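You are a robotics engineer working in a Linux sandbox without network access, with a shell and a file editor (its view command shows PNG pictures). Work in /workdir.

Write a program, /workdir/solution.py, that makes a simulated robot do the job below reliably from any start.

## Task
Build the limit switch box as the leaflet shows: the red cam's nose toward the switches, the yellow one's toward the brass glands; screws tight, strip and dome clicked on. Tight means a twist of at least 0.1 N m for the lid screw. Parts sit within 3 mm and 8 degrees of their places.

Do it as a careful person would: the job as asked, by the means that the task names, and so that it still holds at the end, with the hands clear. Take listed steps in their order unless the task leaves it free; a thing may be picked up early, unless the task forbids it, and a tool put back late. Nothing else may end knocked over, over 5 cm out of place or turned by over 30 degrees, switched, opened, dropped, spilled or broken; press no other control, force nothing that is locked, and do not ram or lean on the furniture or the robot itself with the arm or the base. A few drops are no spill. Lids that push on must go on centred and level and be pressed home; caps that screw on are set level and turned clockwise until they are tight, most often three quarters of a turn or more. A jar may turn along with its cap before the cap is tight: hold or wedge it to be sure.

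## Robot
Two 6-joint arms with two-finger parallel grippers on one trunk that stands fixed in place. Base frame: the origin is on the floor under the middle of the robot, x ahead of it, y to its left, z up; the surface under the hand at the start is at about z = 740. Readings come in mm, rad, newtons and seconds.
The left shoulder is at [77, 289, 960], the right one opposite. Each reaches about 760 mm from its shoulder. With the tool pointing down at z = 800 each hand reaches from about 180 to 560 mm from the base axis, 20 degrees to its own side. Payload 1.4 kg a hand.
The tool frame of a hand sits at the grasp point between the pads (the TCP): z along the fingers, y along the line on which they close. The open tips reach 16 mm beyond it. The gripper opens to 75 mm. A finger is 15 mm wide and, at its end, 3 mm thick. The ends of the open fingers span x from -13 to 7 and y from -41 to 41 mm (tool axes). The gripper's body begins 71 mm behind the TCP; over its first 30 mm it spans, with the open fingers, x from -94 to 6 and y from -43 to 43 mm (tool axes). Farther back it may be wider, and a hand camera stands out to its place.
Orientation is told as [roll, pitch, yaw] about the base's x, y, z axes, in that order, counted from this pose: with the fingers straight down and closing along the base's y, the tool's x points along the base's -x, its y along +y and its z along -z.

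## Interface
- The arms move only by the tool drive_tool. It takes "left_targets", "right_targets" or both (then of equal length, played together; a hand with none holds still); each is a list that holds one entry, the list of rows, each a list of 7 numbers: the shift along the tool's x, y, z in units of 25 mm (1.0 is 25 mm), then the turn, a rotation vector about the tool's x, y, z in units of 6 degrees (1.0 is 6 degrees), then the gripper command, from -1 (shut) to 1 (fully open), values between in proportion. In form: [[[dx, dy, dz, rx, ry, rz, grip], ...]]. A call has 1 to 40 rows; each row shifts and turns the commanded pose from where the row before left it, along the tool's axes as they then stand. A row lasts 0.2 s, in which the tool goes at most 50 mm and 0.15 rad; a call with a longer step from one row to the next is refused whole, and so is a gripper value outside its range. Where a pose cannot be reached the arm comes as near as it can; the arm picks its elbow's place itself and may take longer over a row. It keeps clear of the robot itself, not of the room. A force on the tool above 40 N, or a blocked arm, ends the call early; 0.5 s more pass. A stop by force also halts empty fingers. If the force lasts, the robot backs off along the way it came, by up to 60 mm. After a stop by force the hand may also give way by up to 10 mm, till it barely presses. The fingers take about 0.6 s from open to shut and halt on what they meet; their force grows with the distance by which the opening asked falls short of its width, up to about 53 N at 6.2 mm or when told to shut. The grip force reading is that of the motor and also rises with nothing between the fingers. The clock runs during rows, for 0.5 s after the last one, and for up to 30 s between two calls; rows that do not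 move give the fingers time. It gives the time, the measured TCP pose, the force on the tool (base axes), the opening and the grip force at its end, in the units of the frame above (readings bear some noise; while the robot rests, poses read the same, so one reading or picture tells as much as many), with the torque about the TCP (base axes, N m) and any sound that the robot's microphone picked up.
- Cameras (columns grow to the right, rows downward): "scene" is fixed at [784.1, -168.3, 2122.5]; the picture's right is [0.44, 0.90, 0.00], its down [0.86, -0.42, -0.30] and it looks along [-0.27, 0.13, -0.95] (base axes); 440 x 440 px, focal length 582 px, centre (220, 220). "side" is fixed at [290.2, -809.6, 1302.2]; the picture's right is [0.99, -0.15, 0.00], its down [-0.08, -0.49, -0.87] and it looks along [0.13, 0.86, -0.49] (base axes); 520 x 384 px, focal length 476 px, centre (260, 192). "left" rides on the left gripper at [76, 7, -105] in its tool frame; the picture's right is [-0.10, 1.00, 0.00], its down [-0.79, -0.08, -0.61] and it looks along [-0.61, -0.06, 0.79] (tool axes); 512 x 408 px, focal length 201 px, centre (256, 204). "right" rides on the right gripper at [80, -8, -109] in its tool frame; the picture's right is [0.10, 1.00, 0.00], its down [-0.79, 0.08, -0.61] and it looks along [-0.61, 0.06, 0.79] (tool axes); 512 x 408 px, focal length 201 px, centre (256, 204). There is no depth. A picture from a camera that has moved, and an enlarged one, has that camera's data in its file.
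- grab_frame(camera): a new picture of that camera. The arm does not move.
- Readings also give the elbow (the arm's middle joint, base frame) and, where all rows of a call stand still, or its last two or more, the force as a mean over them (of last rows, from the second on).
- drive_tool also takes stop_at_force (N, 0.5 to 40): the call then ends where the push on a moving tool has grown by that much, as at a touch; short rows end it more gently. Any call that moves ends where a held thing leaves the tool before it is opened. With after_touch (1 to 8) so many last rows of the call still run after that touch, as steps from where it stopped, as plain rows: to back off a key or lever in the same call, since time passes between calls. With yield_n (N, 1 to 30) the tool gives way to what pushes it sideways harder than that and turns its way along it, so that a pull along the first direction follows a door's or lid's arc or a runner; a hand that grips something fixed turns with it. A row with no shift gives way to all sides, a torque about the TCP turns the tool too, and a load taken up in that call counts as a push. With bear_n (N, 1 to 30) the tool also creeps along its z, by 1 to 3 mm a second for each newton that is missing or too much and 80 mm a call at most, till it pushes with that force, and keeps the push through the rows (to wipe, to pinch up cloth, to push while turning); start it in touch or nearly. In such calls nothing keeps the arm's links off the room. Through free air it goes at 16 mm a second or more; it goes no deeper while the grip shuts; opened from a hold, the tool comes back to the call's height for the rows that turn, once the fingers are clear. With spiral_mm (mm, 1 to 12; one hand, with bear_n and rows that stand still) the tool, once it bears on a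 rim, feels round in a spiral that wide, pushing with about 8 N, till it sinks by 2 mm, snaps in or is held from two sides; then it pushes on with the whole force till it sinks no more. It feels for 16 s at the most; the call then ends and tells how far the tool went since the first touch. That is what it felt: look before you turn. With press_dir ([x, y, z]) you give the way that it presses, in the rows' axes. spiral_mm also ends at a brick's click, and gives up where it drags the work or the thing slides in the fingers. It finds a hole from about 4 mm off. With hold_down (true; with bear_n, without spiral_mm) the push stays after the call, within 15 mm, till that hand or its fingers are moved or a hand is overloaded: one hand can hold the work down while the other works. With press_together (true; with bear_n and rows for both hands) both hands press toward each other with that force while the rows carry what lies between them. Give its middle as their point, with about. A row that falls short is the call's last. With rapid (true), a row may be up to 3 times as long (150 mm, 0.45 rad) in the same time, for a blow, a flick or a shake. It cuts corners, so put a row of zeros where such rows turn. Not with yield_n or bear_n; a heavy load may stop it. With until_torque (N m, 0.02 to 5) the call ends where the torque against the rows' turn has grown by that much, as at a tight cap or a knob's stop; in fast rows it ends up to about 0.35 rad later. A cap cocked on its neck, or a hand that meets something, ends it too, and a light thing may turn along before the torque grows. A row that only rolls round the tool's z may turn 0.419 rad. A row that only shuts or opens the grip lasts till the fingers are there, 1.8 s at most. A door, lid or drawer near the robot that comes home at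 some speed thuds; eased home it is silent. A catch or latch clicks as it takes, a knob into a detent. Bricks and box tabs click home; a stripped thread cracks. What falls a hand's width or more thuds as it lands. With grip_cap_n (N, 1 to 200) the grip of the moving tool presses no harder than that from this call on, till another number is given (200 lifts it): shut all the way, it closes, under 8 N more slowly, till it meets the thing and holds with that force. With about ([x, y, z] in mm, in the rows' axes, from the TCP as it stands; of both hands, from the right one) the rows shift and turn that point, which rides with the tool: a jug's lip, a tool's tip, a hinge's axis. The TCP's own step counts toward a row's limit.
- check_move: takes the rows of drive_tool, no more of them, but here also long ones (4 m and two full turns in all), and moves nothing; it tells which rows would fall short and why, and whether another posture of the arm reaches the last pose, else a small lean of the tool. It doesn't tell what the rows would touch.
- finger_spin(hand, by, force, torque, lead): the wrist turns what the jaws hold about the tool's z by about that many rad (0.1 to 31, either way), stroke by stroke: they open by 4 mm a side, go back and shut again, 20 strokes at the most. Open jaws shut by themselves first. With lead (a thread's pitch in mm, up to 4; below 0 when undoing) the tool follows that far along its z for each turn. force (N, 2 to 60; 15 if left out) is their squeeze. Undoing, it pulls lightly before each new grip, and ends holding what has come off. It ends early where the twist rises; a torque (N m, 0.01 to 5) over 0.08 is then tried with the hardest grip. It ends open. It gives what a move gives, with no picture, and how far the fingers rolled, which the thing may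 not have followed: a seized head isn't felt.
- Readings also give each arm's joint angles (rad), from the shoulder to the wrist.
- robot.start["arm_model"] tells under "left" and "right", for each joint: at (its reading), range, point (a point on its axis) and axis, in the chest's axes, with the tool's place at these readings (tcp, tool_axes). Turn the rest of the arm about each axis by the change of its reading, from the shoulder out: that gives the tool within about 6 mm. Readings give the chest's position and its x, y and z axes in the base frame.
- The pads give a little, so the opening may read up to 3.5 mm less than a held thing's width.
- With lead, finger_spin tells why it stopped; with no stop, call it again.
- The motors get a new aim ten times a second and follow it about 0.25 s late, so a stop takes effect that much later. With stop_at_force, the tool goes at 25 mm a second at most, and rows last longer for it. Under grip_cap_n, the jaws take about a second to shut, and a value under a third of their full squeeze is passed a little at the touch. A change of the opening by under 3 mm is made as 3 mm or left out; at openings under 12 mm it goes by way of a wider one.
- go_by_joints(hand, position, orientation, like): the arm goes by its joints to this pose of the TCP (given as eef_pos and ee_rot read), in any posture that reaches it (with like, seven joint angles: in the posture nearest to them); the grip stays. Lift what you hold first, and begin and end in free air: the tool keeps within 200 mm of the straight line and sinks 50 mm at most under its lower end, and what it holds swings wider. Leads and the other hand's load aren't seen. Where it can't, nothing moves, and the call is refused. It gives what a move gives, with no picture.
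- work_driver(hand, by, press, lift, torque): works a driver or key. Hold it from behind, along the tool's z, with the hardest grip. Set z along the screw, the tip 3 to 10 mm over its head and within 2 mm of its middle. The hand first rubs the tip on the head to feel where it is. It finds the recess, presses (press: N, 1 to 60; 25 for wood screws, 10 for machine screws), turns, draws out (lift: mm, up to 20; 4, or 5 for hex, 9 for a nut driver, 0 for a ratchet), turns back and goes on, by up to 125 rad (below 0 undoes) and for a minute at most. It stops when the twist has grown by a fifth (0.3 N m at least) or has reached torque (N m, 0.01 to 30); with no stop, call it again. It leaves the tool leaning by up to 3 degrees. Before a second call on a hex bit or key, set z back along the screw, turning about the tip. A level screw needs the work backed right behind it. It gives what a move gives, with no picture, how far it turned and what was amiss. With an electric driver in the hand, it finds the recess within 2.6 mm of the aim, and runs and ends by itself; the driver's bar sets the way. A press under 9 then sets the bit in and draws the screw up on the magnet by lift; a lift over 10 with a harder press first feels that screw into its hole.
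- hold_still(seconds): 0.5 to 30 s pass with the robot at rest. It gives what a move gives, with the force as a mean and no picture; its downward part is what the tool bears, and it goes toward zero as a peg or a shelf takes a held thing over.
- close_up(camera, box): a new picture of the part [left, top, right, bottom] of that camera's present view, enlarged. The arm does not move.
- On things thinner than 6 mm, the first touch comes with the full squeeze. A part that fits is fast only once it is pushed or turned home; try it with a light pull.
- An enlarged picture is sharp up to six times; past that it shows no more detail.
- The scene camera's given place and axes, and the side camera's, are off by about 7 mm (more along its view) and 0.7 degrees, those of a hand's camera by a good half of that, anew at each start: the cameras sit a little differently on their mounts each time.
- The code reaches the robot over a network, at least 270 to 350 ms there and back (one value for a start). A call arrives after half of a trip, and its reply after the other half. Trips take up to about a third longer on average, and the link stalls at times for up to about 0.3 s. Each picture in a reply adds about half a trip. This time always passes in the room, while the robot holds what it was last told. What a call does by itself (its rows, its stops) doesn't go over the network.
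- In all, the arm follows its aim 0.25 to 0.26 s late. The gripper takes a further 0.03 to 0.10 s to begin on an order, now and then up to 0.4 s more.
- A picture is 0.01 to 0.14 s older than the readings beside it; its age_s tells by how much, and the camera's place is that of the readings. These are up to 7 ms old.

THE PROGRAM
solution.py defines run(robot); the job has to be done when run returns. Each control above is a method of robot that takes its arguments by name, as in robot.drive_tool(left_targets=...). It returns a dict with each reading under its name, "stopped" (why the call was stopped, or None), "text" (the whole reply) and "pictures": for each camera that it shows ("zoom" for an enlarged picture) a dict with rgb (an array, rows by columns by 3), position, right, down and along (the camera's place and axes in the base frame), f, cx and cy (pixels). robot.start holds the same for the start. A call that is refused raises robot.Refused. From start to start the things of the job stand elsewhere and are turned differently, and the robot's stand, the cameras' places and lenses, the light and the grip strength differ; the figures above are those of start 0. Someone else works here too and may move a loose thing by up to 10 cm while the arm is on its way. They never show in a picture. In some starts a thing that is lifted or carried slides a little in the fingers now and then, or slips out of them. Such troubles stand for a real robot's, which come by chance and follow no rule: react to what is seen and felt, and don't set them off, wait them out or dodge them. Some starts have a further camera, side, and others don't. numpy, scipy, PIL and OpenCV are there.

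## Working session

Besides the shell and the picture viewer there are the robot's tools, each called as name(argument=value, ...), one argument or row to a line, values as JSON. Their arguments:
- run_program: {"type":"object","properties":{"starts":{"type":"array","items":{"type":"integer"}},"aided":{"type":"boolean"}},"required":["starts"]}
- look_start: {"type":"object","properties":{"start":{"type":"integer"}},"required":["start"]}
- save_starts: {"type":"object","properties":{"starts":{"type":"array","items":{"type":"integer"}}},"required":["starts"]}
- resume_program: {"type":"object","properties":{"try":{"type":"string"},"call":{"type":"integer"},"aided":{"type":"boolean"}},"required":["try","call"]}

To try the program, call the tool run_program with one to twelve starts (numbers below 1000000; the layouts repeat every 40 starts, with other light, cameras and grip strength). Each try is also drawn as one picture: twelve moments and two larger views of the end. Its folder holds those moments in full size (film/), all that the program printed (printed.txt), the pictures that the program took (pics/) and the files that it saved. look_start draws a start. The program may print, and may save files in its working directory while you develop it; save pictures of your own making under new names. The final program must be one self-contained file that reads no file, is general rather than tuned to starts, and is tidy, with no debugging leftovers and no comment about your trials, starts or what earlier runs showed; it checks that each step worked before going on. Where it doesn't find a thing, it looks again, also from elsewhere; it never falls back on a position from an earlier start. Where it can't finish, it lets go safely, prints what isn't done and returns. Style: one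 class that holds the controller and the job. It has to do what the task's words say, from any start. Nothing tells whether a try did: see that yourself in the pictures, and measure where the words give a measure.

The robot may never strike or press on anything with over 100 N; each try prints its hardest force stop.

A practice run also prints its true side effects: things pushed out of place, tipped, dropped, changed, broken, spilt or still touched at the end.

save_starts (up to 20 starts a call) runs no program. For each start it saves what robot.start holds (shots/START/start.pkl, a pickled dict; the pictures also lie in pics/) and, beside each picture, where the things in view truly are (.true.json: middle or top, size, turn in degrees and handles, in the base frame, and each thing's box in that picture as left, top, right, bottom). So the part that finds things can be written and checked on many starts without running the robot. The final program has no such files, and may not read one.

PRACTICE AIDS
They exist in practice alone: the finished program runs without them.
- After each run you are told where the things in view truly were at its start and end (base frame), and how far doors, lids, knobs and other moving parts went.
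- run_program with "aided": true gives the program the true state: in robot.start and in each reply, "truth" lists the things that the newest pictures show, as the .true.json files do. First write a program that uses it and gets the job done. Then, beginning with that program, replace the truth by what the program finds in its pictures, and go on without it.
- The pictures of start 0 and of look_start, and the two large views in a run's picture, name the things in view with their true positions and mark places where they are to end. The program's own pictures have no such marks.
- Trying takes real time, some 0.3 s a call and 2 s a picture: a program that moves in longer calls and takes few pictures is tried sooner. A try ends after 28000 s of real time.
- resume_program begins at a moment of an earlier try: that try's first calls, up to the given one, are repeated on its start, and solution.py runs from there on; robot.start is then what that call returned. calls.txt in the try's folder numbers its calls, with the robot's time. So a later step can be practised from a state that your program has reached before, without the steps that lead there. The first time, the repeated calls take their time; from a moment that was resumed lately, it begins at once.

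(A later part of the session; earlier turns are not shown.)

```bash
cd /workdir; cat src/j_handle.py src/k_screw.py src/m_job.py
```

```text
    # ------------------------------------------------------------ picking up and letting go

    def watch(self, hand, name, reach):
        """Takes a new look at a part that lies on the table."""
        thing = self.things[name]
        model = model_of(thing['kind'])
        view = self.facing(self.look(hand, apply(thing['X'], model['middle']), model['radius'] + reach + 4), [name])
        X, _, firm = track(model, thing['X'], loosened(thing['firm'], 0.2 * reach, 0.1 * reach), view, reach)
        quality = judge(thing['kind'], X, [view])[0]
        self.note('watch', name, quality, np.degrees(np.linalg.norm(gap(thing['X'], X)[3:])), gap(thing['X'], X)[:3])
        if quality < KINDS[thing['kind']]['least'] - 0.12:
            raise RuntimeError(f'the {name} is not where it was')
        thing.update(X=X, firm=firm)

    def pick(self, name, plan):
        hand, thing = plan['hand'], self.things[name]
        thing['X'] = thing['X'] @ plan['twin']

        def short_by(rise):
            return drawn_back(thing['X'] @ plan['tool'], rise, name)

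        self.go_to(hand, short_by(HOVER))
        self.set_grip(hand, WIDE if name == 'driver' else plan['width'] + 11)
        self.watch(hand, name, 12)
        for rise in (30, 9):
            self.reach(hand, short_by(rise), 3)
            self.watch(hand, name, 4)
        self.glide(hand, short_by(0), 3, calm=7)
        self.set_grip(hand, 0, grip_cap_n=KINDS[thing['kind']]['squeeze'])
        self.note('grip', name, self.width(hand), plan['width'], self.now[f'{hand}_grip_force'], gap(self.tool(hand), short_by(0))[:3])
        if not -4.5 < self.width(hand) - plan['width'] < 2:
            raise RuntimeError(f'the fingers missed the {name}')
        G, tool = inverse(plan['tool']), self.tool(hand)
        self.load = dict(hand=hand, name=name, kind=thing['kind'], home=thing['X'], host='base',
                         G=G, taken=G, slid=False, width=self.width(hand))
        gently, in_all = (70, 86) if name == 'driver' else (14, HOVER)
        self.glide(hand, shifted(tool, gently * UP), 4)
        self.glide(hand, shifted(tool, in_all * UP), 15)
        self.note('sag', gap(shifted(tool, in_all * UP), self.tool(hand)) * [1, 1, 1, 57, 57, 57], self.now[f'{hand}_ft_force'])
        self.watch_load()

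    def watch_load(self):
        """Sees how the load sits in the fingers: as it was taken, or else as it has slid. Returns the views."""
        hand, name, kind_ = (self.load[key] for key in ('hand', 'name', 'kind'))
        model = model_of(kind_)
        spots = [(90 * UP, 80), (5 * UP, 24)] if name == 'driver' else [(model['middle'], model['radius'] + 12)]
        views = [self.look(hand, apply(self.things[name]['X'], point), radius) for point, radius in spots]
        seen, tool = [self.facing(view, [name]) for view in views], views[0]['tool']
        taken = tool @ self.load['taken']
        grasp = tool[:3, :3], apply(tool, 10 * UP) - taken[:3, 3]
        held = best_fit(model, [taken], seen, 2, model['fine'], (taken, firmness([1, 0.5, 1], [1.2, 3, 1.2], *grasp)), 2)[0]
        swung = [tool @ pose(rot_y(turn), 10 * UP) @ pose(at=-10 * UP) @ self.load['taken']
                 for turn in np.arange(-4, 5) * min(6, 250 / model['radius'])]
        slid = best_fit(model, [held, *search(model, swung, seen[0], 9 + 0.07 * model['radius'], 2)], seen,
                        min(0.2 * model['radius'], 6), model['fine'], (taken, firmness([5, 0.7, 5], [2, 12, 2], *grasp)), 3)[0]
        quality, other = (judge(kind_, X, seen)[0] for X in (held, slid))
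        self.note('load', name, quality, other, gap(self.load['taken'], inverse(tool) @ held) * [1, 1, 1, 57, 57, 57])
        if other > max(quality + 0.07 * (model['radius'] < SMALL), KINDS[kind_]['least'] - 0.1):
            self.note('SLID', gap(self.load['taken'], inverse(tool) @ slid) * [1, 1, 1, 57, 57, 57])
            quality, held = other, slid
            self.load.update(taken=inverse(tool) @ slid, slid=self.load['slid'] or size(gap(taken, slid), 30) > 2.5)
        if quality > KINDS[kind_]['least'] - 0.2:
            self.load['G'], self.things[name]['X'] = inverse(tool) @ held, held
        return views

    def let_go(self, rise):
        """Opens the fingers a little, and draws them back from the load."""
        hand, name, self.load = self.load['hand'], self.load['name'], None
        self.set_grip(hand, WIDE if name == 'driver' else self.width(hand) + 8)
        tool = self.tool(hand)
        self.glide(hand, drawn_back(tool, 14, name), 4)
        self.glide(hand, drawn_back(tool, rise, name), 15)

    def put_down(self, put):
        """Sets the load down at this pose."""
        hand = self.load['hand']
        self.go_to(hand, shifted(put @ inverse(self.load['G']), HOVER * UP))
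        self.watch_load()
        tool = put @ inverse(self.load['G'])
        self.reach(hand, shifted(tool, 8 * UP))
        for height in range(5, -12, -3):
            self.glide(hand, shifted(tool, height * UP), 1, 1.2)
            self.note('lower', height, self.tool(hand)[2, 3] - tool[2, 3], self.now[f'{hand}_ft_force'])
            if self.tool(hand)[2, 3] - tool[2, 3] - height > 3:
                break
        self.glide(hand, shifted(self.tool(hand), -UP))
        self.let_go(HOVER)

    # ------------------------------------------------------------ fitting a part

    def fitted(self):
        return ['base', *(name for name, thing in self.things.items() if 'seat' in thing)]

    def move_box(self, X):
        self.things['base']['X'] = X
        for name in self.fitted()[1:]:
            self.things[name]['X'] = X @ self.things[name]['seat']

    def box(self):
        """The model of the box as far as it is built."""
        names = [name for name in self.fitted()[1:] if name not in INSIDE or 'lid' not in self.fitted()]
        return box_model(tuple((self.things[name]['kind'], *self.things[name]['seat'].ravel()) for name in names))

    def watch_box(self, hand, reach, *more):
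        """Takes a new look at the box. Tells whether it is within reach of where it was, for all that the camera shows."""
        before, model = self.things['base']['X'], self.box()
        views = [self.facing(view, self.fitted()) for view in (self.look(hand, apply(before, 55 * UP), 92 + reach), *more)]
        if len(visible_edges(model, before, views[0], 5000)[0]) < 100:
            return True
        prior = before, firmness(0.4 * reach, 0.15 * reach, about=55 * UP)
        X, score, H = best_fit(model, [before], views, reach, 0.25, prior, 3 if reach > 4 else 0)
        self.note('box', score, gap(before, X) * [1, 1, 1, 57, 57, 57], np.sqrt(np.diag(np.linalg.inv(H + prior[1])))[:3])
        if score > BOX_FITS:
            self.move_box(X)
        return score > BOX_FITS or reach < 12 and self.watch_box(hand, 12, *more)

    def find_box(self):
        """Looks for the box anew from high above, round where it was. Returns the hand that has found it."""
        before, model = self.things['base']['X'], self.box()
        for _ in range(5):
            middle, wanted = apply(before, 50 * UP), unit([*self.dice.normal(0, 0.4, 2), -1])
            hand = self.vantage(HANDS, middle, 300, lambda along, q: -3 * along @ wanted, list(self.things))
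            if hand:
                view = self.look(hand, middle, 210)
                guesses = search(model, [before @ pose(rot_z(turn)) for turn in range(-50, 51, 10)], view, 120, 3)
                self.move_box(best_fit(model, [before, *guesses], [view], 10, 0.8, hops=3)[0])
                if self.watch_box(hand, 12):
                    return hand
                self.move_box(before)
        raise LookupError('the box was lost from sight')

    def offset(self, seat, reach=3):
        """Looks how far the load is from its seat: a shift and a turn, in the axes of what it goes into."""
        hand, name, host = (self.load[key] for key in ('hand', 'name', 'host'))
        views = self.watch_load()
        if host == 'base' and not self.watch_box(hand, reach, *views):
            raise RuntimeError('the box is not where it was')
        off = gap(seat, inverse(self.things[host]['X']) @ self.things[name]['X'])
        self.note('OFFSET', off * [1, 1, 1, 57, 57, 57], self.now[f"{hand}_ft_force"])
        return off

    def over(self, seat, height):
        """The tool's pose at which the load is this high above its seat."""
        return self.things[self.load['host']]['X'] @ shifted(seat, height * UP) @ inverse(self.load['G'])

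    def line_up(self, seat, height):
        for _ in range(3):
            self.reach(self.load['hand'], self.over(seat, height), 2)
            off = self.offset(seat)
            if np.hypot(*off[:2]) < 0.9 and np.linalg.norm(off[3:]) < np.radians(1.2):
                break

    def engage(self, seat, entry):
        """Lines the load up over the mouth of its guides and works it in. Returns its height over the seat."""
        hand, name = self.load['hand'], self.load['name']
        for sway in (1.5, 2.0, 2.6, 2.0, 3.2):
            self.line_up(seat, entry + 4)
            if self.load['slid'] and np.isinf(self.trouble(hand, self.over(seat, 1)[None], self.load['width'] + 7, [0], [name])[0]):
                raise RuntimeError(f'the {name} has slid too far in the fingers')
            self.glide(hand, self.over(seat, max(entry - 5.5, -2)), 0.6, sway)
            height = self.offset(seat)[2]
            if height < entry - 1.8:
                return height
        raise RuntimeError(f'the {name} did not find its guides')

    def insert(self, seat, step):
        """Brings the load over its seat and down its guides."""
        hand, jams = self.load['hand'], 0
        self.go_to(hand, self.over(seat, step['clear'] + 30))
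        self.offset(seat, 8)
        self.reach(hand, self.over(seat, step['clear'] + 10), 3)
        self.offset(seat)
        height = self.engage(seat, step['entry'])
        while height > 1.2:
            self.glide(hand, self.over(seat, max(height - 18, -3)), 1.6, 1.2 + 0.5 * jams)
            before, height = height, self.offset(seat)[2]
            if height > before - 1:
                if height < (6 if step['click'] else 2.2):
                    break
                jams += 1
                self.glide(hand, self.over(seat, height + 3), 3)
                if jams > 3:
                    raise RuntimeError(f"the {self.load['name']} did not go down")
        if step['click']:
            self.press_home(seat)

    def press_home(self, seat):
        hand = self.load['hand']
        for force in (8, 14, 20, 26, 32):
            self.press(hand, force)
            clicked = 'heard:' in self.heard
            self.note('press', force, clicked, self.now[f'{hand}_ft_force'])
            self.press(hand, 0.5)
            if self.offset(seat)[2] < 2.5 and clicked:
                return
        raise RuntimeError(f"the {self.load['name']} did not click home")

    def confirm(self, hand, name, seat):
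        """Looks whether a part sits in its seat. If so it is part of the box from now on."""
        kind_, believed = STEPS[name]['kind'], self.things.pop(name, None)
        model = model_of(kind_)
        self.things[name] = dict(kind=kind_, X=self.things['base']['X'] @ seat)
        view = self.look(hand, apply(self.things[name]['X'], model['middle']), model['radius'] + 12)
        self.watch_box(hand, 6, view)
        X, seen = self.things['base']['X'] @ seat, [self.facing(view, [name])]
        Y = best_fit(model, [X], seen, 3, model['fine'], (X, firmness(1.5, 3)), 2)[0]
        quality = judge(kind_, Y, seen)[0]
        self.note('CONFIRM', name, quality, gap(X, Y) * [1, 1, 1, 57, 57, 57])
        if quality > KINDS[kind_]['least'] - 0.15 and size(gap(X, Y), 20) < 3:
            self.things[name].update(X=X, seat=seat)
            return True
        del self.things[name]
        if believed:
            self.things[name] = believed
        return False

    # ------------------------------------------------------------ driving the screws

    def plan_driver(self):
        """The grip for the driver. The nearer the hand is to its axis, the better the camera sees the screw."""
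        X, best = self.things['driver']['X'], dict(cost=np.inf)
        for tilt, hand, twin in itertools.product(range(30, 66, 5), HANDS, KINDS['driver']['twins']):
            tool = X @ twin @ driver_hold(tilt)
            cost = ((tilt - 30) / 14) ** 2 + self.trouble(hand, np.array([tool, shifted(tool, 50 * UP)]), WIDE, (0, 45), ['driver']).max()
            if cost < best['cost'] and np.isfinite(self.trouble(hand, drawn_back(tool, HOVER, 'driver')[None], WIDE, [0], ['driver'])[0]):
                cost += max(self.plan_driving(hand, driver_hold(tilt), name)[0] for name in SCREWS)
                if cost < best['cost']:
                    best = dict(cost=cost, hand=hand, tool=driver_hold(tilt), width=42, twin=twin)
        if np.isinf(best['cost']):
            raise RuntimeError('no grip takes the driver to the screws')
        return best

    def plan_driving(self, hand, hold, name):
        """A cost, the driver's seat in a screw, and the pose in which the other hand can hold the lid down."""
        box, helper = self.things['base']['X'], HANDS[hand == 'left']
        recess = apply(STEPS[name]['seat'], RECESS * UP)
        seats = pose(axis_turns(2, np.radians(np.arange(0, 360, 10))), recess)
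        tools = box @ seats @ hold
        toward_box = unit((seats @ hold)[:, :2, 2]) @ unit(-recess[:2])
        costs = self.trouble(hand, tools, 42, (0, 55), ['driver']) + 3 * np.maximum(0.2 - toward_box, 0) ** 2
        rests = np.array([pose(rot_z(turn) @ rot_y(tilt) @ DOWN, (x, y, LID_TOP + 6 * np.sin(np.radians(abs(tilt))))) @ pose(at=-16 * UP)
                          for x in (-45, 45) for y in (-22, 0, 22) for tilt in range(-45, 46, 15) for turn in range(0, 360, 20)])
        rest_costs = (self.trouble(helper, box @ rests, 16, (8, 45), ())
                      + 1.4 - np.linalg.norm(rests[:, :2, 3] - recess[:2], axis=1) / 100)
        rests, rest_costs = rests[np.isfinite(rest_costs)], rest_costs[np.isfinite(rest_costs)]

        def swept(arm, X, rise, own):
            q = motor_joints(self.arms[arm], np.stack([X, shifted(X, rise * UP)], -3))[0]
            return self.arm_balls(arm, q, own).reshape(*X.shape[:-2], 2 * len(own) + 20, 4)

        others, options = swept(helper, box @ rests, 45, hand_balls(16)[-40:]), []
        own = np.vstack([carried(inverse(hold), filling(KINDS['driver']['blocks'][:2])), hand_balls(42)[-40:]])
        for k in np.flatnonzero(np.isfinite(costs) & (len(rests) > 0)):
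            room = between(others, swept(hand, tools[k], 55, own))
            total = np.where(room > 8, costs[k] + rest_costs + 2 * np.maximum(1 - room / FAR, 0) ** 2, np.inf)
            options.append((total.min(), seats[k], rests[total.argmin()]))
        return min(options, key=lambda option: option[0], default=(np.inf, None, None))

    def hold_down(self, hand, rest):
        """Presses on the lid with the fingertips, since the driver would turn the loose box along."""
        self.set_grip(hand, 16)
        self.go_to(hand, self.things['base']['X'] @ shifted(rest, 45 * UP), alone=False)
        if not self.watch_box(hand, 12):
            raise RuntimeError('the box is not where it was')
        rest = self.things['base']['X'] @ rest
        self.reach(hand, shifted(rest, 8 * UP), 3)
        self.glide(hand, shifted(rest, -6 * UP), 2)
        self.press(hand, 20)
        self.note('HOLD', gap(rest, self.tool(hand)) * [1, 1, 1, 57, 57, 57], self.now[f'{hand}_ft_force'])
        if np.linalg.norm(gap(rest, self.tool(hand))[:3]) > 10:
            raise RuntimeError(f'the {hand} hand slid off the lid')

    def tighten(self, name):
        """Drives a screw in till the clutch clicks. The driver runs as long as it is pressed."""
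        if not self.load:
            self.pick('driver', self.plan_driver())
            self.things['stand']['X'] = self.load['home'] @ inverse(IN_STAND)
        hand, helper = self.load['hand'], HANDS[self.load['hand'] == 'left']
        cost, seat, rest = self.plan_driving(hand, inverse(self.load['G']), name)
        self.note('DRIVING', name, cost, angle(self.load['G'][:3, 2], -UP))
        if np.isinf(cost):
            raise RuntimeError(f'the driver does not reach the {name}')
        self.go_to(hand, self.over(seat, 55))
        self.hold_down(helper, rest)
        self.watch_load()
        self.reach(hand, self.over(seat, 20), 3)
        self.offset(seat, 8)
        self.line_up(seat, 8)
        self.glide(hand, self.over(seat, -6), 0.7, 1.5)
        if np.hypot(*self.offset(seat)[:2]) > 3:
            raise RuntimeError(f'the driver missed the head of the {name}')
        self.press(hand, 12)
        for _ in range(15):
            self.note('running', (inverse(self.things['base']['X']) @ self.things['driver']['X'])[:3, 3] - seat[:3, 3], self.now[f'{hand}_ft_force'], self.now[f'{hand}_wrist_torque'])
            clicked = 'heard: click' in self.heard
            if clicked:
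                break
            self.stand_still(hand, 1, press=12)
        self.press(hand, 0.5)
        sunk = -self.offset(seat)[2]
        if not clicked or sunk < THREAD - 3:
            raise RuntimeError(f'the {name} did not come tight')
        self.things[name]['seat'] = shifted(STEPS[name]['seat'], -THREAD * UP)
        self.glide(hand, self.over(seat, 8), 2, 1.5)
        self.glide(hand, self.over(seat, 55))
        self.back_off(helper)

    def stow_driver(self):
        if self.load:
            hand, self.load['host'] = self.load['hand'], 'stand'
            self.watch_load()
            self.insert(IN_STAND, dict(entry=60, clear=62, click=False))
            self.let_go(HOVER)
            self.watch(hand, 'driver', 8)
        elif not self.inspect('driver'):
            raise RuntimeError('the driver is not in its stand')

    # ------------------------------------------------------------ the job

    def back_off(self, hand):
        """Draws a hand straight up till it is clear of things, with its load if it has one."""
        self.press(hand, 0)
        if not (self.load and self.load['hand'] == hand) and self.opening[hand] == 0:
            self.set_grip(hand, self.width(hand) + 8)
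        for pace in (4, 8, 8, 10, 10, 10):
            goal = shifted(self.tool(hand), 20 * UP)
            if self.room(hand, self.joints(hand)[None])[0] > MARGIN or motor_joints(self.arms[hand], goal)[1] < 0:
                break
            self.glide(hand, goal, pace)

    def recover(self):
        """After a mishap: draws the hands clear, sees where the box is, and lays a part that is still held aside."""
        for hand in sorted(set(HANDS) - self.parked, key=self.pull.get, reverse=True):
            self.back_off(hand)
        if self.load and self.load['name'] == 'base':
            self.put_down(self.load['home'])
        self.find_box()
        if self.load and self.load['name'] in STEPS:
            self.put_down(self.plan_aside())

    def persist(self, action, *arguments):
        """Tries an action till it works."""
        for attempt in range(TRIES):
            try:
                if attempt:
                    self.recover()
                return action(*arguments)
            except (RuntimeError, self.robot.Refused) as mishap:
                self.note('MISHAP', mishap)
                print(f'Mishap: {mishap}')
        raise RuntimeError(f'it went wrong {TRIES} times')

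    def site_base(self):
        for _ in range(3):
            plan = self.plan_site()
            if not plan:
                return
            self.things['base']['firm'] = firmness(2, 1)
            self.pick('base', plan)
            self.put_down(plan['put'])
            if not self.watch_box(plan['hand'], 8):
                raise RuntimeError('the base does not stand where it was put')

    def fit(self, name):
        """Takes a part to its seat, by way of the table where it has to be gripped anew."""
        step = STEPS[name]
        if name in self.tried and self.confirm(self.find_box(), name, step['seat']):
            return
        for _ in range(5):
            if name not in self.things:
                self.seek(name)
            elif name in self.tried:
                near = apply(self.things[name]['X'], model_of(step['kind'])['middle'])
                if near[2] > TABLE + 45 or not self.inspect(name):
                    self.seek(name, near)
            self.tried.add(name)
            plan = self.plan(name)
            self.note('PLAN', name, plan['hand'], plan['cost'], 'put' in plan, plan['width'], angle((plan.get('seat', plan.get('put')) @ plan['tool'])[:3, 2], -UP))
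            self.pick(name, plan)
            if 'seat' in plan:
                self.insert(plan['seat'], step)
                self.let_go(step['clear'] + 30)
                if not self.confirm(plan['hand'], name, plan['seat']):
                    raise RuntimeError(f'the {name} is not seen in its seat')
                return
            self.put_down(plan['put'])
        raise RuntimeError(f'no grip takes the {name} to its seat')

    def leave(self):
        """Puts away what is still held, and takes the hands clear."""
        if self.load and self.load['name'] == 'driver':
            self.recover()
            self.stow_driver()
        elif self.load:
            self.recover()
        for hand in sorted(set(HANDS) - self.parked):
            self.back_off(hand)
            self.park(hand)

    def build(self):
        def fitting(*names):
            return [(f'fit the {name}', self.fit, name) for name in names]

        todo = [('find the things', self.survey), ('set the base within reach', self.site_base), *fitting(*INSIDE),
                ('set the base within reach of the driver', self.site_base), *fitting('lid', *SCREWS),
                *[(f'tighten the {name}', self.tighten, name) for name in SCREWS],
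                ('put the driver back', self.stow_driver), *fitting('drum', 'dome')]
        try:
            while todo:
                self.persist(*todo[0][1:])
                self.note('DONE', todo[0][0])
                del todo[0]
            print('The box is built.')
        except (RuntimeError, LookupError) as failure:
            print(f'Stopped, as {failure}. Not done:', '; '.join(words for words, *_ in todo))
        try:
            self.persist(self.leave)
        except (RuntimeError, LookupError) as failure:
            print(f'The hands could not be cleared, as {failure}.')


def run(robot):
    Assembler(robot).build()
```

```bash
cd /workdir; cat src/g_sight.py src/h_survey.py src/i_plan.py
```

```text
    # ------------------------------------------------------------ looking

    def look(self, hand, point, radius):
        """An enlarged picture of what lies within radius of the point."""
        lens = dict(self.lens[hand], camera=self.tool(hand) @ self.mount[hand])
        across = swing(UP, point - lens['camera'][:3, 3])
        pixels = project(lens, point + np.c_[ring(radius, n=8), np.zeros(8)] @ across.T)
        frame = np.array(lens['rgb'].shape[1::-1])
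        half = frame / 2 * np.clip((np.ptp(pixels, axis=0) / frame).max(), 1 / 6, 1)
        middle = np.clip((pixels.min(0) + pixels.max(0)) / 2, half, frame - half)
        box = [int(round(edge)) for edge in np.r_[middle - half, middle + half]]
        picture = self.robot.close_up(camera=hand, box=box)['pictures']['zoom']
        read = camera_pose(picture) @ inverse(self.stated_mount[hand])
        tool = true_pose(self.arms[hand], read)
        blockers = np.vstack([fingers_at(round(self.width(hand)))['faces'], prism(rect(52, 60, -44), -100, -62)['faces']])
        view = make_view(picture, tool @ self.mount[hand])
        view['tint'][:2] = self.tints[hand]
        return dict(view, blockers=apply(tool, blockers), hand=hand, read=read, tool=tool)

    def vantage(self, hands, point, span, wish, but=()):
        """Takes a hand's camera to where it sees the point from span mm away, and tells which hand.

        wish gives a cost to rows of viewing directions and motor angles.
        """
        options = []
        for hand in hands:
            arm, count = self.arms[hand], 700
            outward = np.arctan2(*(point - arm['root'])[1::-1])
            pitch, lean, roll, aside, ahead, far = self.dice.uniform(-1, 1, (6, count))
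            R = (axis_turns(2, outward) @ axis_turns(1, pitch - 0.2) @ axis_turns(0, 0.7 * lean)
                 @ axis_turns(2, 1.9 * roll) @ DOWN)
            along = (R @ unit(np.c_[-0.2 + 0.06 * ahead, 0.25 * aside, np.ones(count)])[..., None])[..., 0]
            eyes = point - along * span * (1 + 0.15 * far[:, None])
            q, slack = motor_joints(arm, pose(R, eyes - R @ self.mount[hand][:3, 3]))
            cost = wish(along, q) + 0.1 * np.linalg.norm(q - self.joints(hand), axis=1) + 0.4 * (hand in self.parked)
            best = [k for k in np.argsort(cost) if slack[k] > 0.06][:160]
            if best:
                sight = np.linspace(eyes[best], point - 15 * along[best], 16, axis=1)
                sight = np.concatenate([sight, np.broadcast_to(np.linspace(10, 5, 16)[:, None], (len(best), 16, 1))], -1)
                free = (self.room(hand, q[best]) > MARGIN) & (
                    clearance(sight, [(np.eye(4), TRUNK), *self.obstacles(but)], 0) > 0)
                options += [(cost[k], hand, q[k]) for k in np.array(best)[free]]
        for _, hand, q in sorted(options, key=lambda option: option[0])[:5]:
            if self.travel(hand, q):
                return hand
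        return None

    def facing(self, view, but=()):
        """The view with the known things in it as blockers."""
        eye, faces = view['camera'][:3, 3], [view['blockers']]
        middle, corner = rays(view, [np.array(view['rgb'].shape[1::-1]) / 2, (0, 0)])
        for other, thing in self.things.items():
            low, high = bounds(KINDS[thing['kind']]['blocks'])
            toward = apply(thing['X'], (low + high) / 2) - eye
            extent = np.degrees(np.linalg.norm(high - low) / 2 / np.linalg.norm(toward))
            if other not in but and angle(toward, middle) < angle(corner, middle) + extent:
                faces.append(apply(thing['X'], model_of(thing['kind'])['faces']))
        return dict(view, blockers=np.vstack(faces))

    # ------------------------------------------------------------ getting to know the arms

    def measure_fingers(self, hand):
        """Finds how the camera sits on the hand, from pictures of the open fingers before the table."""
        views, side = [], 1 if hand == 'left' else -1
        for turn in (0.5, -0.1, -0.6):
            self.travel(hand, np.array([side * turn, 0.15, 1.45, 1.45, 0, -side * turn]))
            view = self.look(hand, apply(self.tool(hand), [-10, 0, 0]), 55)
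            views.append(dict(moved_view(view, inverse(view['tool'])), blockers=np.zeros((0, 4, 3))))
        fingers, ray = fingers_at(round(self.width(hand))), -unit(self.mount[hand][:3, 3])
        middle = fingers['point'].mean(0)
        guesses = [pose(at=apply(X, middle) - middle) for depth in range(-20, 21, 5)
                   for X in search(fingers, [pose(at=depth * ray)], views[0], 20, 1)]
        X, score, _ = best_fit(fingers, guesses, views, 5, prior=(np.eye(4), firmness(12, 0.33)))
        self.note('fingers', hand, score, gap(np.eye(4), X))
        if score > 0.4:
            self.mount[hand] = inverse(X) @ self.mount[hand]
        return score > 0.4

    def sight_base(self, hand, span, stations):
        """Looks at the base from a posture unlike the earlier ones, and fits the arms' errors anew."""
        def wish(along, q):
            novelty = np.min([np.linalg.norm((q - earlier) * [2, 2, 2, 1, 1, 0.6], axis=1) for earlier in stations], 0)
            return 4 * np.maximum(along[:, 2] + 0.7, 0) - np.minimum(novelty, 2)

        base, model = self.things['base'], model_of('base')
        middle = apply(base['X'], 50 * UP)
        if not self.vantage([hand], middle, span, wish, ['base']):
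            return False
        reach = 110 if len(stations) < 3 else 45
        stations.append(self.joints(hand))
        view = self.facing(self.look(hand, middle, 90 + reach), ['base'])
        guesses = search(model, [base['X'] @ pose(rot_z(turn)) for turn in (-10, 0, 10)], view, reach, 3)
        if not guesses:
            return False
        X = best_fit(model, guesses, [view], 10, 0.8, hops=3)[0]
        view = self.facing(self.look(hand, apply(X, 50 * UP), 95), ['base'])
        half_turn = pose(rot_z(180))
        fits = [best_fit(model, [X @ turn], [view], 4, 0.35, hops=4) for turn in (np.eye(4), half_turn)]
        X, score = max((fits[0][0], fits[0][1]), (fits[1][0] @ half_turn, fits[1][1]), key=lambda fit: fit[1])
        self.note('sight', hand, fits[0][1], fits[1][1], gap(base['X'], X))
        if score < 0.4:
            return False
        base['lead'] += fits[0][1] - fits[1][1]
        self.sightings.append((hand, view['read'], inverse(view['tool']) @ X))
        base['X'], misses = calibrate(self.arms, self.sightings, base['X'])
        self.note('misses', np.abs(misses).mean(0), np.abs(misses).max(0))
        return True

    def learn_arms(self, span, count, stations):
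        for hand in HANDS[::-1]:
            seen = sum(self.sight_base(hand, span, stations[hand]) for _ in range(count))
            if seen < count - 1 and sum(self.sight_base(hand, span, stations[hand]) for _ in range(count)) + seen < count - 1:
                raise LookupError(f'the {hand} camera lost sight of the base')

    # ------------------------------------------------------------ finding the things

    def taken(self, places, margin=0, but=PLATES):
        """Which of the places lie within a known thing."""
        return clearance(np.c_[places, np.full(len(places), margin)][:, None], self.obstacles(but), 0) < 0

    def scan(self, places, span, radius, slope=-1.0):
        """Pictures of the table round each of the places, as cells: view, centre and reach."""
        cells = []
        for place in np.array(places, float):
            hand = self.vantage(HANDS if abs(place[1]) < 200 else [HANDS[int(place[1] < 0)]], place, span,
                                lambda along, q: 3 * np.abs(along[:, 2] - slope), list(self.things))
            if hand:
                cells.append((self.look(hand, place, radius), place, 0.85 * radius))
        return cells

    def scan_table(self, shift=0):
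        rows = [[(x + shift / 2, y + shift, TABLE + 8) for x in (255, 435, 615)[::1 - 2 * (k % 2)]]
                for k, y in enumerate(range(540, -541, -180))]
        return self.scan(sum(rows, []), 370, 125)

    def candidates(self, kind_, cells, tries):
        """Likely poses of a kind of thing in these cells, best first."""
        radius, found = model_of(kind_)['radius'], []
        places = [(heat, place, view) for view, centre, reach in cells for heat, place in leads(kind_, view, centre, reach)]
        for heat, place, view in sorted(places, key=lambda lead: -lead[0]):
            if len(found) < tries and not self.taken([place - 4 * UP], 6)[0] and all(
                    np.linalg.norm(place - earlier) > 0.5 * radius for *_, earlier in found):
                view = self.facing(view)
                if in_sight(view, place[None] + 8 * UP)[0]:
                    evidence, X = recognise(kind_, view, place, 0.7 * radius)
                    found.append((evidence + heat, X, place))
        found.sort(key=lambda fit: -fit[0])
        self.note('candidates', kind_, [(round(float(e), 2), p[:2].round()) for e, X, p in found[:5]])
        return [X for merit, X, _ in found if merit > 0.3]

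    def inspect(self, name):
        """Looks closely at a thing from two sides, and fits its pose. Tells whether it is what it seemed."""
        thing, views, ways = self.things[name], [], []
        kind_, model = thing['kind'], model_of(thing['kind'])
        telling = KINDS[kind_]['telling']

        def wish(along, q):
            cost = 4 * np.abs(along[:, 2] + 0.78)
            if ways:
                return cost + 5 * np.maximum(along @ ways[0] - 0.45, 0)
            return cost + (0 if telling is None else 3 * np.abs(np.abs(along @ thing['X'][:3, :3] @ telling) - 0.7))

        for _ in range(2):
            middle = apply(thing['X'], model['middle'])
            hand = self.vantage(HANDS, middle, 215 + 1.2 * model['radius'], wish, [name])
            if not hand:
                return False
            views.append(self.facing(self.look(hand, middle, 1.2 * model['radius'] + 18), [name]))
            ways.append(unit(middle - views[-1]['camera'][:3, 3]))
        quality, thing['X'], thing['firm'] = identify(kind_, thing['X'], views)
        self.note('inspect', name, quality, apply(thing['X'], model['middle']), heading(thing['X']), angle(thing['X'][:3, 2], UP))
        middle = apply(thing['X'], model['middle'])
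        return quality > KINDS[kind_]['least'] and not self.taken([middle], but=[name, *PLATES])[0]

    def find(self, name, cells):
        """Tries the likely places of a part in these cells. Tells whether it was found."""
        kind_ = STEPS[name]['kind']
        self.things.pop(name, None)
        likely = self.candidates(kind_, cells, 8)
        for X in likely[:3] + likely[:1]:
            self.things[name] = dict(kind=kind_, X=X)
            if self.inspect(name):
                return True
            del self.things[name]
        return False

    def seek(self, name, near=None):
        """Searches anew for a part: round where it was last, then all over the table."""
        self.things.pop(name, None)
        around = [] if near is None else [[(*near[:2], TABLE + 8)], np.c_[ring(130, *near[:2], 5), np.full(5, TABLE + 8)]]
        if not (any(self.find(name, self.scan(places, 370, 150)) for places in around)
                or any(self.find(name, self.scan_table(shift)) for shift in (0, 70))):
            raise LookupError(f'the {name} was not found')

    def find_large(self, kind_, cells):
        for X in self.candidates(kind_, cells, 4)[:1]:
            quality = max(judge(kind_, X, [view])[0] for view, *_ in cells)
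            self.note('large', kind_, quality, X[:3, 3], heading(X))
            if quality > 0.6:
                self.things[kind_] = dict(kind=kind_, X=X, lead=0.0)
                return True
        return False

    def find_flat(self, kind_, cells):
        score, X = sweep(kind_, [view for view, *_ in cells], lambda places: self.taken(places, but=()))
        self.note('flat', kind_, score, X[:3, 3], heading(X))
        if score > 0.25:
            self.things[kind_] = dict(kind=kind_, X=X)
        return score > 0.25

    def survey(self):
        """Learns the errors of cameras and arms, and where everything stands."""
        for hand in HANDS:
            self.park(hand)
        for hand in HANDS:
            if not any(self.measure_fingers(hand) for _ in range(3)):
                raise LookupError(f'the {hand} camera does not show its fingers')
        if not any(self.find_large('base', self.scan([(x, y + shift, 790) for y in (-130, 130)], 400, 240))
                   for x, shift in ((450, 0), (380, 60), (500, -200), (500, 200))):
            raise LookupError('the base was not found')
        stations = {hand: [PARKED] for hand in HANDS}
        self.learn_arms(380, 4, stations)
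        cells = []
        for slope in (-0.6, -0.7, -0.5):
            cells += self.scan([(660, y, 860) for y in (330, 80, -200)], 430, 300, slope)
            if (STOOD in self.things or self.find_large(STOOD, cells)) & (
                    'leaflet' in self.things or self.find_flat('leaflet', cells)):
                break
        else:
            raise LookupError('the driver or the leaflet was not found')
        self.unseen = LOW_THINGS
        self.learn_arms(260, 3, stations)
        if self.things['base']['lead'] < 0:
            self.things['base']['X'] = self.things['base']['X'] @ pose(rot_z(180))
        if not any(self.inspect(STOOD) for _ in range(3)):
            raise LookupError('the driver was not found')
        X = self.things.pop(STOOD)['X']
        self.things.update(stand=dict(kind='stand', X=X), driver=dict(kind='driver', X=X @ IN_STAND, firm=firmness(3, 2)))
        cells = self.scan_table()
        for plate in PLATES:
            self.find_flat(plate, cells)
        for name in sorted(STEPS, key=lambda name: -model_of(STEPS[name]['kind'])['radius']):
            self.find(name, cells)
        for name in STEPS:
            if name not in self.things:
                self.seek(name)

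    # ------------------------------------------------------------ planning a grip

    def trouble(self, hand, tools, openings, rises, but):
        """What it costs to work at each tool pose, coming down from the rises above it: infinite if it cannot be done."""
        room, slack = np.full(len(tools), FAR), np.where(tools[:, 2, 2] < -0.4, 1.0, 0.0)
        openings = np.broadcast_to(np.round(openings), len(tools))
        for rise in rises:
            left = np.flatnonzero((room > 0.7) & (slack > 0.05))
            q, spare = motor_joints(self.arms[hand], shifted(tools[left], rise * way_out(tools[left])))
            slack[left] = np.minimum(slack[left], spare)
            for opening in set(openings[left]):
                these = (openings[left] == opening) & (spare > 0.05)
                if these.any():
                    gaps = self.room(hand, q[these], hand_balls(opening), but)
                    room[left[these]] = np.minimum(room[left[these]], gaps)
        cost = 1.5 * np.maximum(1 - room / 7, 0) ** 2 + 25 * np.maximum(0.3 - slack, 0) ** 2
        return np.where((room > 0.7) & (slack > 0.05), cost + 2 * (1 + tools[:, 2, 2]), np.inf)

    def pick_costs(self, hand, name, X, index):
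        """For these holds of a part at X: the cost of picking it up, and its twin pose that allows this."""
        kind_ = self.things[name]['kind']
        tools, widths, costs = (column[index] for column in holds(kind_))
        twins = X @ KINDS[kind_]['twins']
        cost = self.trouble(hand, (twins[:, None] @ tools).reshape(-1, 4, 4), np.tile(np.minimum(widths + 11, WIDE), len(twins)),
                            (0, HOVER, 10, 30), [name]).reshape(len(twins), -1)
        return cost.min(0) + costs, twins[cost.argmin(0)]

    def seat_costs(self, hand, name):
        """For all holds of a part: the cost of bringing it to its seat, and the twin seat that allows this."""
        step, box = STEPS[name], self.things['base']['X']
        tools, widths, _ = holds(step['kind'])
        seats = step['seat'] @ KINDS[step['kind']]['twins']
        at = (box @ seats[:, None] @ tools).reshape(-1, 4, 4)
        level = np.abs(at[:, 2, 1]) < 0.1
        cost = np.full(len(at), np.inf)
        cost[level] = self.trouble(hand, at[level], np.tile(widths + 7, len(seats))[level],
                                   (0, step['clear'] + 30, 8, 20, 40), [name])
        eye_level = at[:, 2, :3] @ unit(self.mount[hand][:3, 3] - 12 * UP)
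        cost = (cost + 8 * step['click'] * (1 + at[:, 2, 2]) + 10 * np.maximum(0.65 - eye_level, 0) ** 2).reshape(len(seats), -1)
        return cost.min(0), seats[cost.argmin(0)]

    def settled(self, name):
        """A part's pose, raised or lowered till it rests on the table or a plate."""
        X = self.things[name]['X']
        points = apply(X, model_of(self.things[name]['kind'])['point'])
        plates = [(self.things[plate]['X'], KINDS[plate]['blocks']) for plate in PLATES if plate in self.things]
        shifts = np.arange(-8, 8, 0.25)
        room = clearance(np.c_[points, np.zeros(len(points))] + shifts[:, None, None] * [0, 0, 1, 0], plates)
        return shifted(X, shifts[np.argmax(room > 0.4)] * UP) if room[0] < 0.4 < room[-1] else X

    def plan(self, name):
        """The best next move of a part: straight to its seat, or to a spot where it can be taken better."""
        X, options = self.settled(name), []
        tools, widths, costs = holds(STEPS[name]['kind'])
        picks = {hand: self.pick_costs(hand, name, X, slice(None)) for hand in HANDS}
        seats = {hand: self.seat_costs(hand, name) for hand in HANDS}

        def option(hand, k, cost, **goal):
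            return dict(cost=cost, hand=hand, tool=tools[k], width=widths[k], twin=inverse(X) @ picks[hand][1][k], **goal)

        def cheapest(cost):
            index = np.argsort(cost + self.dice.uniform(0, 1.5, len(cost)))[:60]
            return index[np.isfinite(cost[index])]

        for hand in HANDS:
            cost = picks[hand][0] + seats[hand][0]
            options.append(option(hand, cost.argmin(), cost.min(), seat=seats[hand][1][cost.argmin()]))
        takes = {hand: cheapest(picks[hand][0]) for hand in HANDS}
        gives = {hand: cheapest(seats[hand][0] + costs) for hand in HANDS}
        for put, lying, cost in self.stopovers(name):
            least = min(option['cost'] for option in options)
            onward = np.inf if least > REGRIP + cost else -1
            for hand, index in gives.items():
                if len(index) and onward > 0:
                    onward = min(onward, (self.pick_costs(hand, name, lying, index)[0] + seats[hand][0][index]).min())
            onward = min(onward, 30 + 10 * (1 - abs(lying[2, :3] @ KINDS[STEPS[name]['kind']]['rests'][0][2])))
            for hand, index in takes.items():
                if len(index) and 0 < onward < least - REGRIP - cost:
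                    put_cost, poses = self.pick_costs(hand, name, put, index)
                    total = 0.5 * (picks[hand][0][index] + put_cost) + onward + REGRIP + cost
                    options.append(option(hand, index[total.argmin()], total.min(), put=poses[total.argmin()]))
        best = min(options, key=lambda option: option['cost'])
        if not np.isfinite(best['cost']):
            raise RuntimeError(f'no grip reaches the {name}')
        return best

    def stopovers(self, name):
        """Poses on free spots at which a part could be let go: each with how it will then lie, and a cost."""
        kind_ = STEPS[name]['kind']
        radius = model_of(kind_)['radius']
        grid = np.array([(x, y, TABLE + 4) for x in range(290, 480, 15) for y in range(-400, 401, 15)], float)
        rims = grid[:, None] + np.c_[ring(radius + 10, n=8), np.zeros(8)]
        on_plate = self.taken(rims.reshape(-1, 3), but=[other for other in self.things if other not in PLATES]).reshape(-1, 8)
        grid[:, 2] = TABLE + 8 * on_plate.all(1)
        rims = np.concatenate([rims[..., :2], np.broadcast_to(grid[:, None, 2:], (len(grid), 8, 1)) + 4], -1)
        free = ~self.taken(rims.reshape(-1, 3), 3, [name]).reshape(-1, 8).any(1) & ~self.taken(grid + 4 * UP, radius + 22, [name, *PLATES])
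        merit = np.where(free, self.dice.uniform(0, 20, len(grid)) - 0.3 * np.abs(grid[:, 0] - 360), -np.inf)
        spots = []
        for y in (0, 170, -170, 0, 330, -330):
            best = np.argmax(merit - 0.5 * np.abs(grid[:, 1] - y))
            if np.isfinite(merit[best]):
                spots.append(grid[best])
            merit[np.linalg.norm(grid - grid[best], axis=1) < 60] = -np.inf
        usual, *others = KINDS[kind_]['rests']
        ways = [(usual, usual, 0)]
        if abs(self.things[name]['X'][2, :3] @ usual[2]) < 0.8:
            ways += [(lean @ usual, usual, 3) for turn in (22, -22) for lean in (rot_x(turn), rot_y(turn))]
        ways += [(rest, rest, 5) for rest in others]
        for (R, rest, cost), spot, turn in itertools.product(ways, spots, range(0, 360, 45)):
            spin = rot_z(turn + self.dice.uniform(0, 45))
            yield *(shifted(resting(kind_, spin @ way, spot), (spot[2] - TABLE + 0.5) * UP) for way in (R, rest)), cost

    def plan_aside(self):
        """Where the load can be let go as it is held, if need be from a little above the table."""
        hand, name = self.load['hand'], self.load['name']
        puts, costs = zip(*[(shifted(put, drop * UP) @ twin, cost + drop) for put, _, cost in self.stopovers(name)
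                            for twin in KINDS[self.load['kind']]['twins'] for drop in (0, 5, 12)])
        costs = costs + self.trouble(hand, np.array(puts) @ inverse(self.load['G']), self.load['width'] + 9, (0, HOVER), [name])
        if np.isinf(costs.min()):
            raise RuntimeError(f'there is no spot to put the {name} down')
        return puts[costs.argmin()]

    def plan_site(self):
        """A move of the base to where both arms can work on it, slanting and clear of the parts; None if it stands well."""
        X = self.things['base']['X']
        x, y, turn = np.array([(*X[:2, 3], heading(X)), *itertools.product(
            range(290, 481, 10), range(-170, 211, 10), (10, 25, 40, 190, 205, 220))]).T
        sites = pose(axis_turns(2, np.radians(turn)), np.c_[x, y, np.full(len(x), TABLE)])
        foot = np.array([(a, b, 4, 0) for a in range(-70, 71, 20) for b in (-42, 0, 42)], float)
        level = clearance(carried(sites, foot), self.obstacles(self.fitted()), 0) > 8
        room = clearance(carried(sites, filling(np.array([block(88, 50, 0, 32)]))), self.obstacles([*self.fitted(), *PLATES]), 0)
        costs = ((x - 350) / 70) ** 2 + ((y - 50) / 130) ** 2 + (((turn + 65) % 180 - 90) / 20) ** 2 + 3 * (1 - room / FAR) ** 2
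        better = np.flatnonzero(level & (room > 10) & (costs < costs[0] - 1.5))
        better, best = better[np.argsort(costs[better])], dict(cost=np.inf)
        tools, widths, _ = holds('base')
        for hand in HANDS if len(better) else ():
            picks = self.pick_costs(hand, 'base', X, slice(None))[0]
            index = np.flatnonzero(picks < picks.min() + 4)
            for k in better[np.unique((len(better) * np.linspace(0, 0.999, 40) ** 2).astype(int))] if len(index) else ():
                total = costs[k] + 0.3 * (picks[index] + self.pick_costs(hand, 'base', sites[k], index)[0])
                if total.min() < best['cost']:
                    best = dict(cost=total.min(), hand=hand, tool=tools[index[total.argmin()]], width=widths[0],
                                twin=np.eye(4), put=sites[k])
        self.note('SITE', costs[0], best['cost'], X[:2, 3], heading(X), best.get('put', X)[:2, 3], heading(best.get('put', X)))
        return best if 'put' in best else None
```

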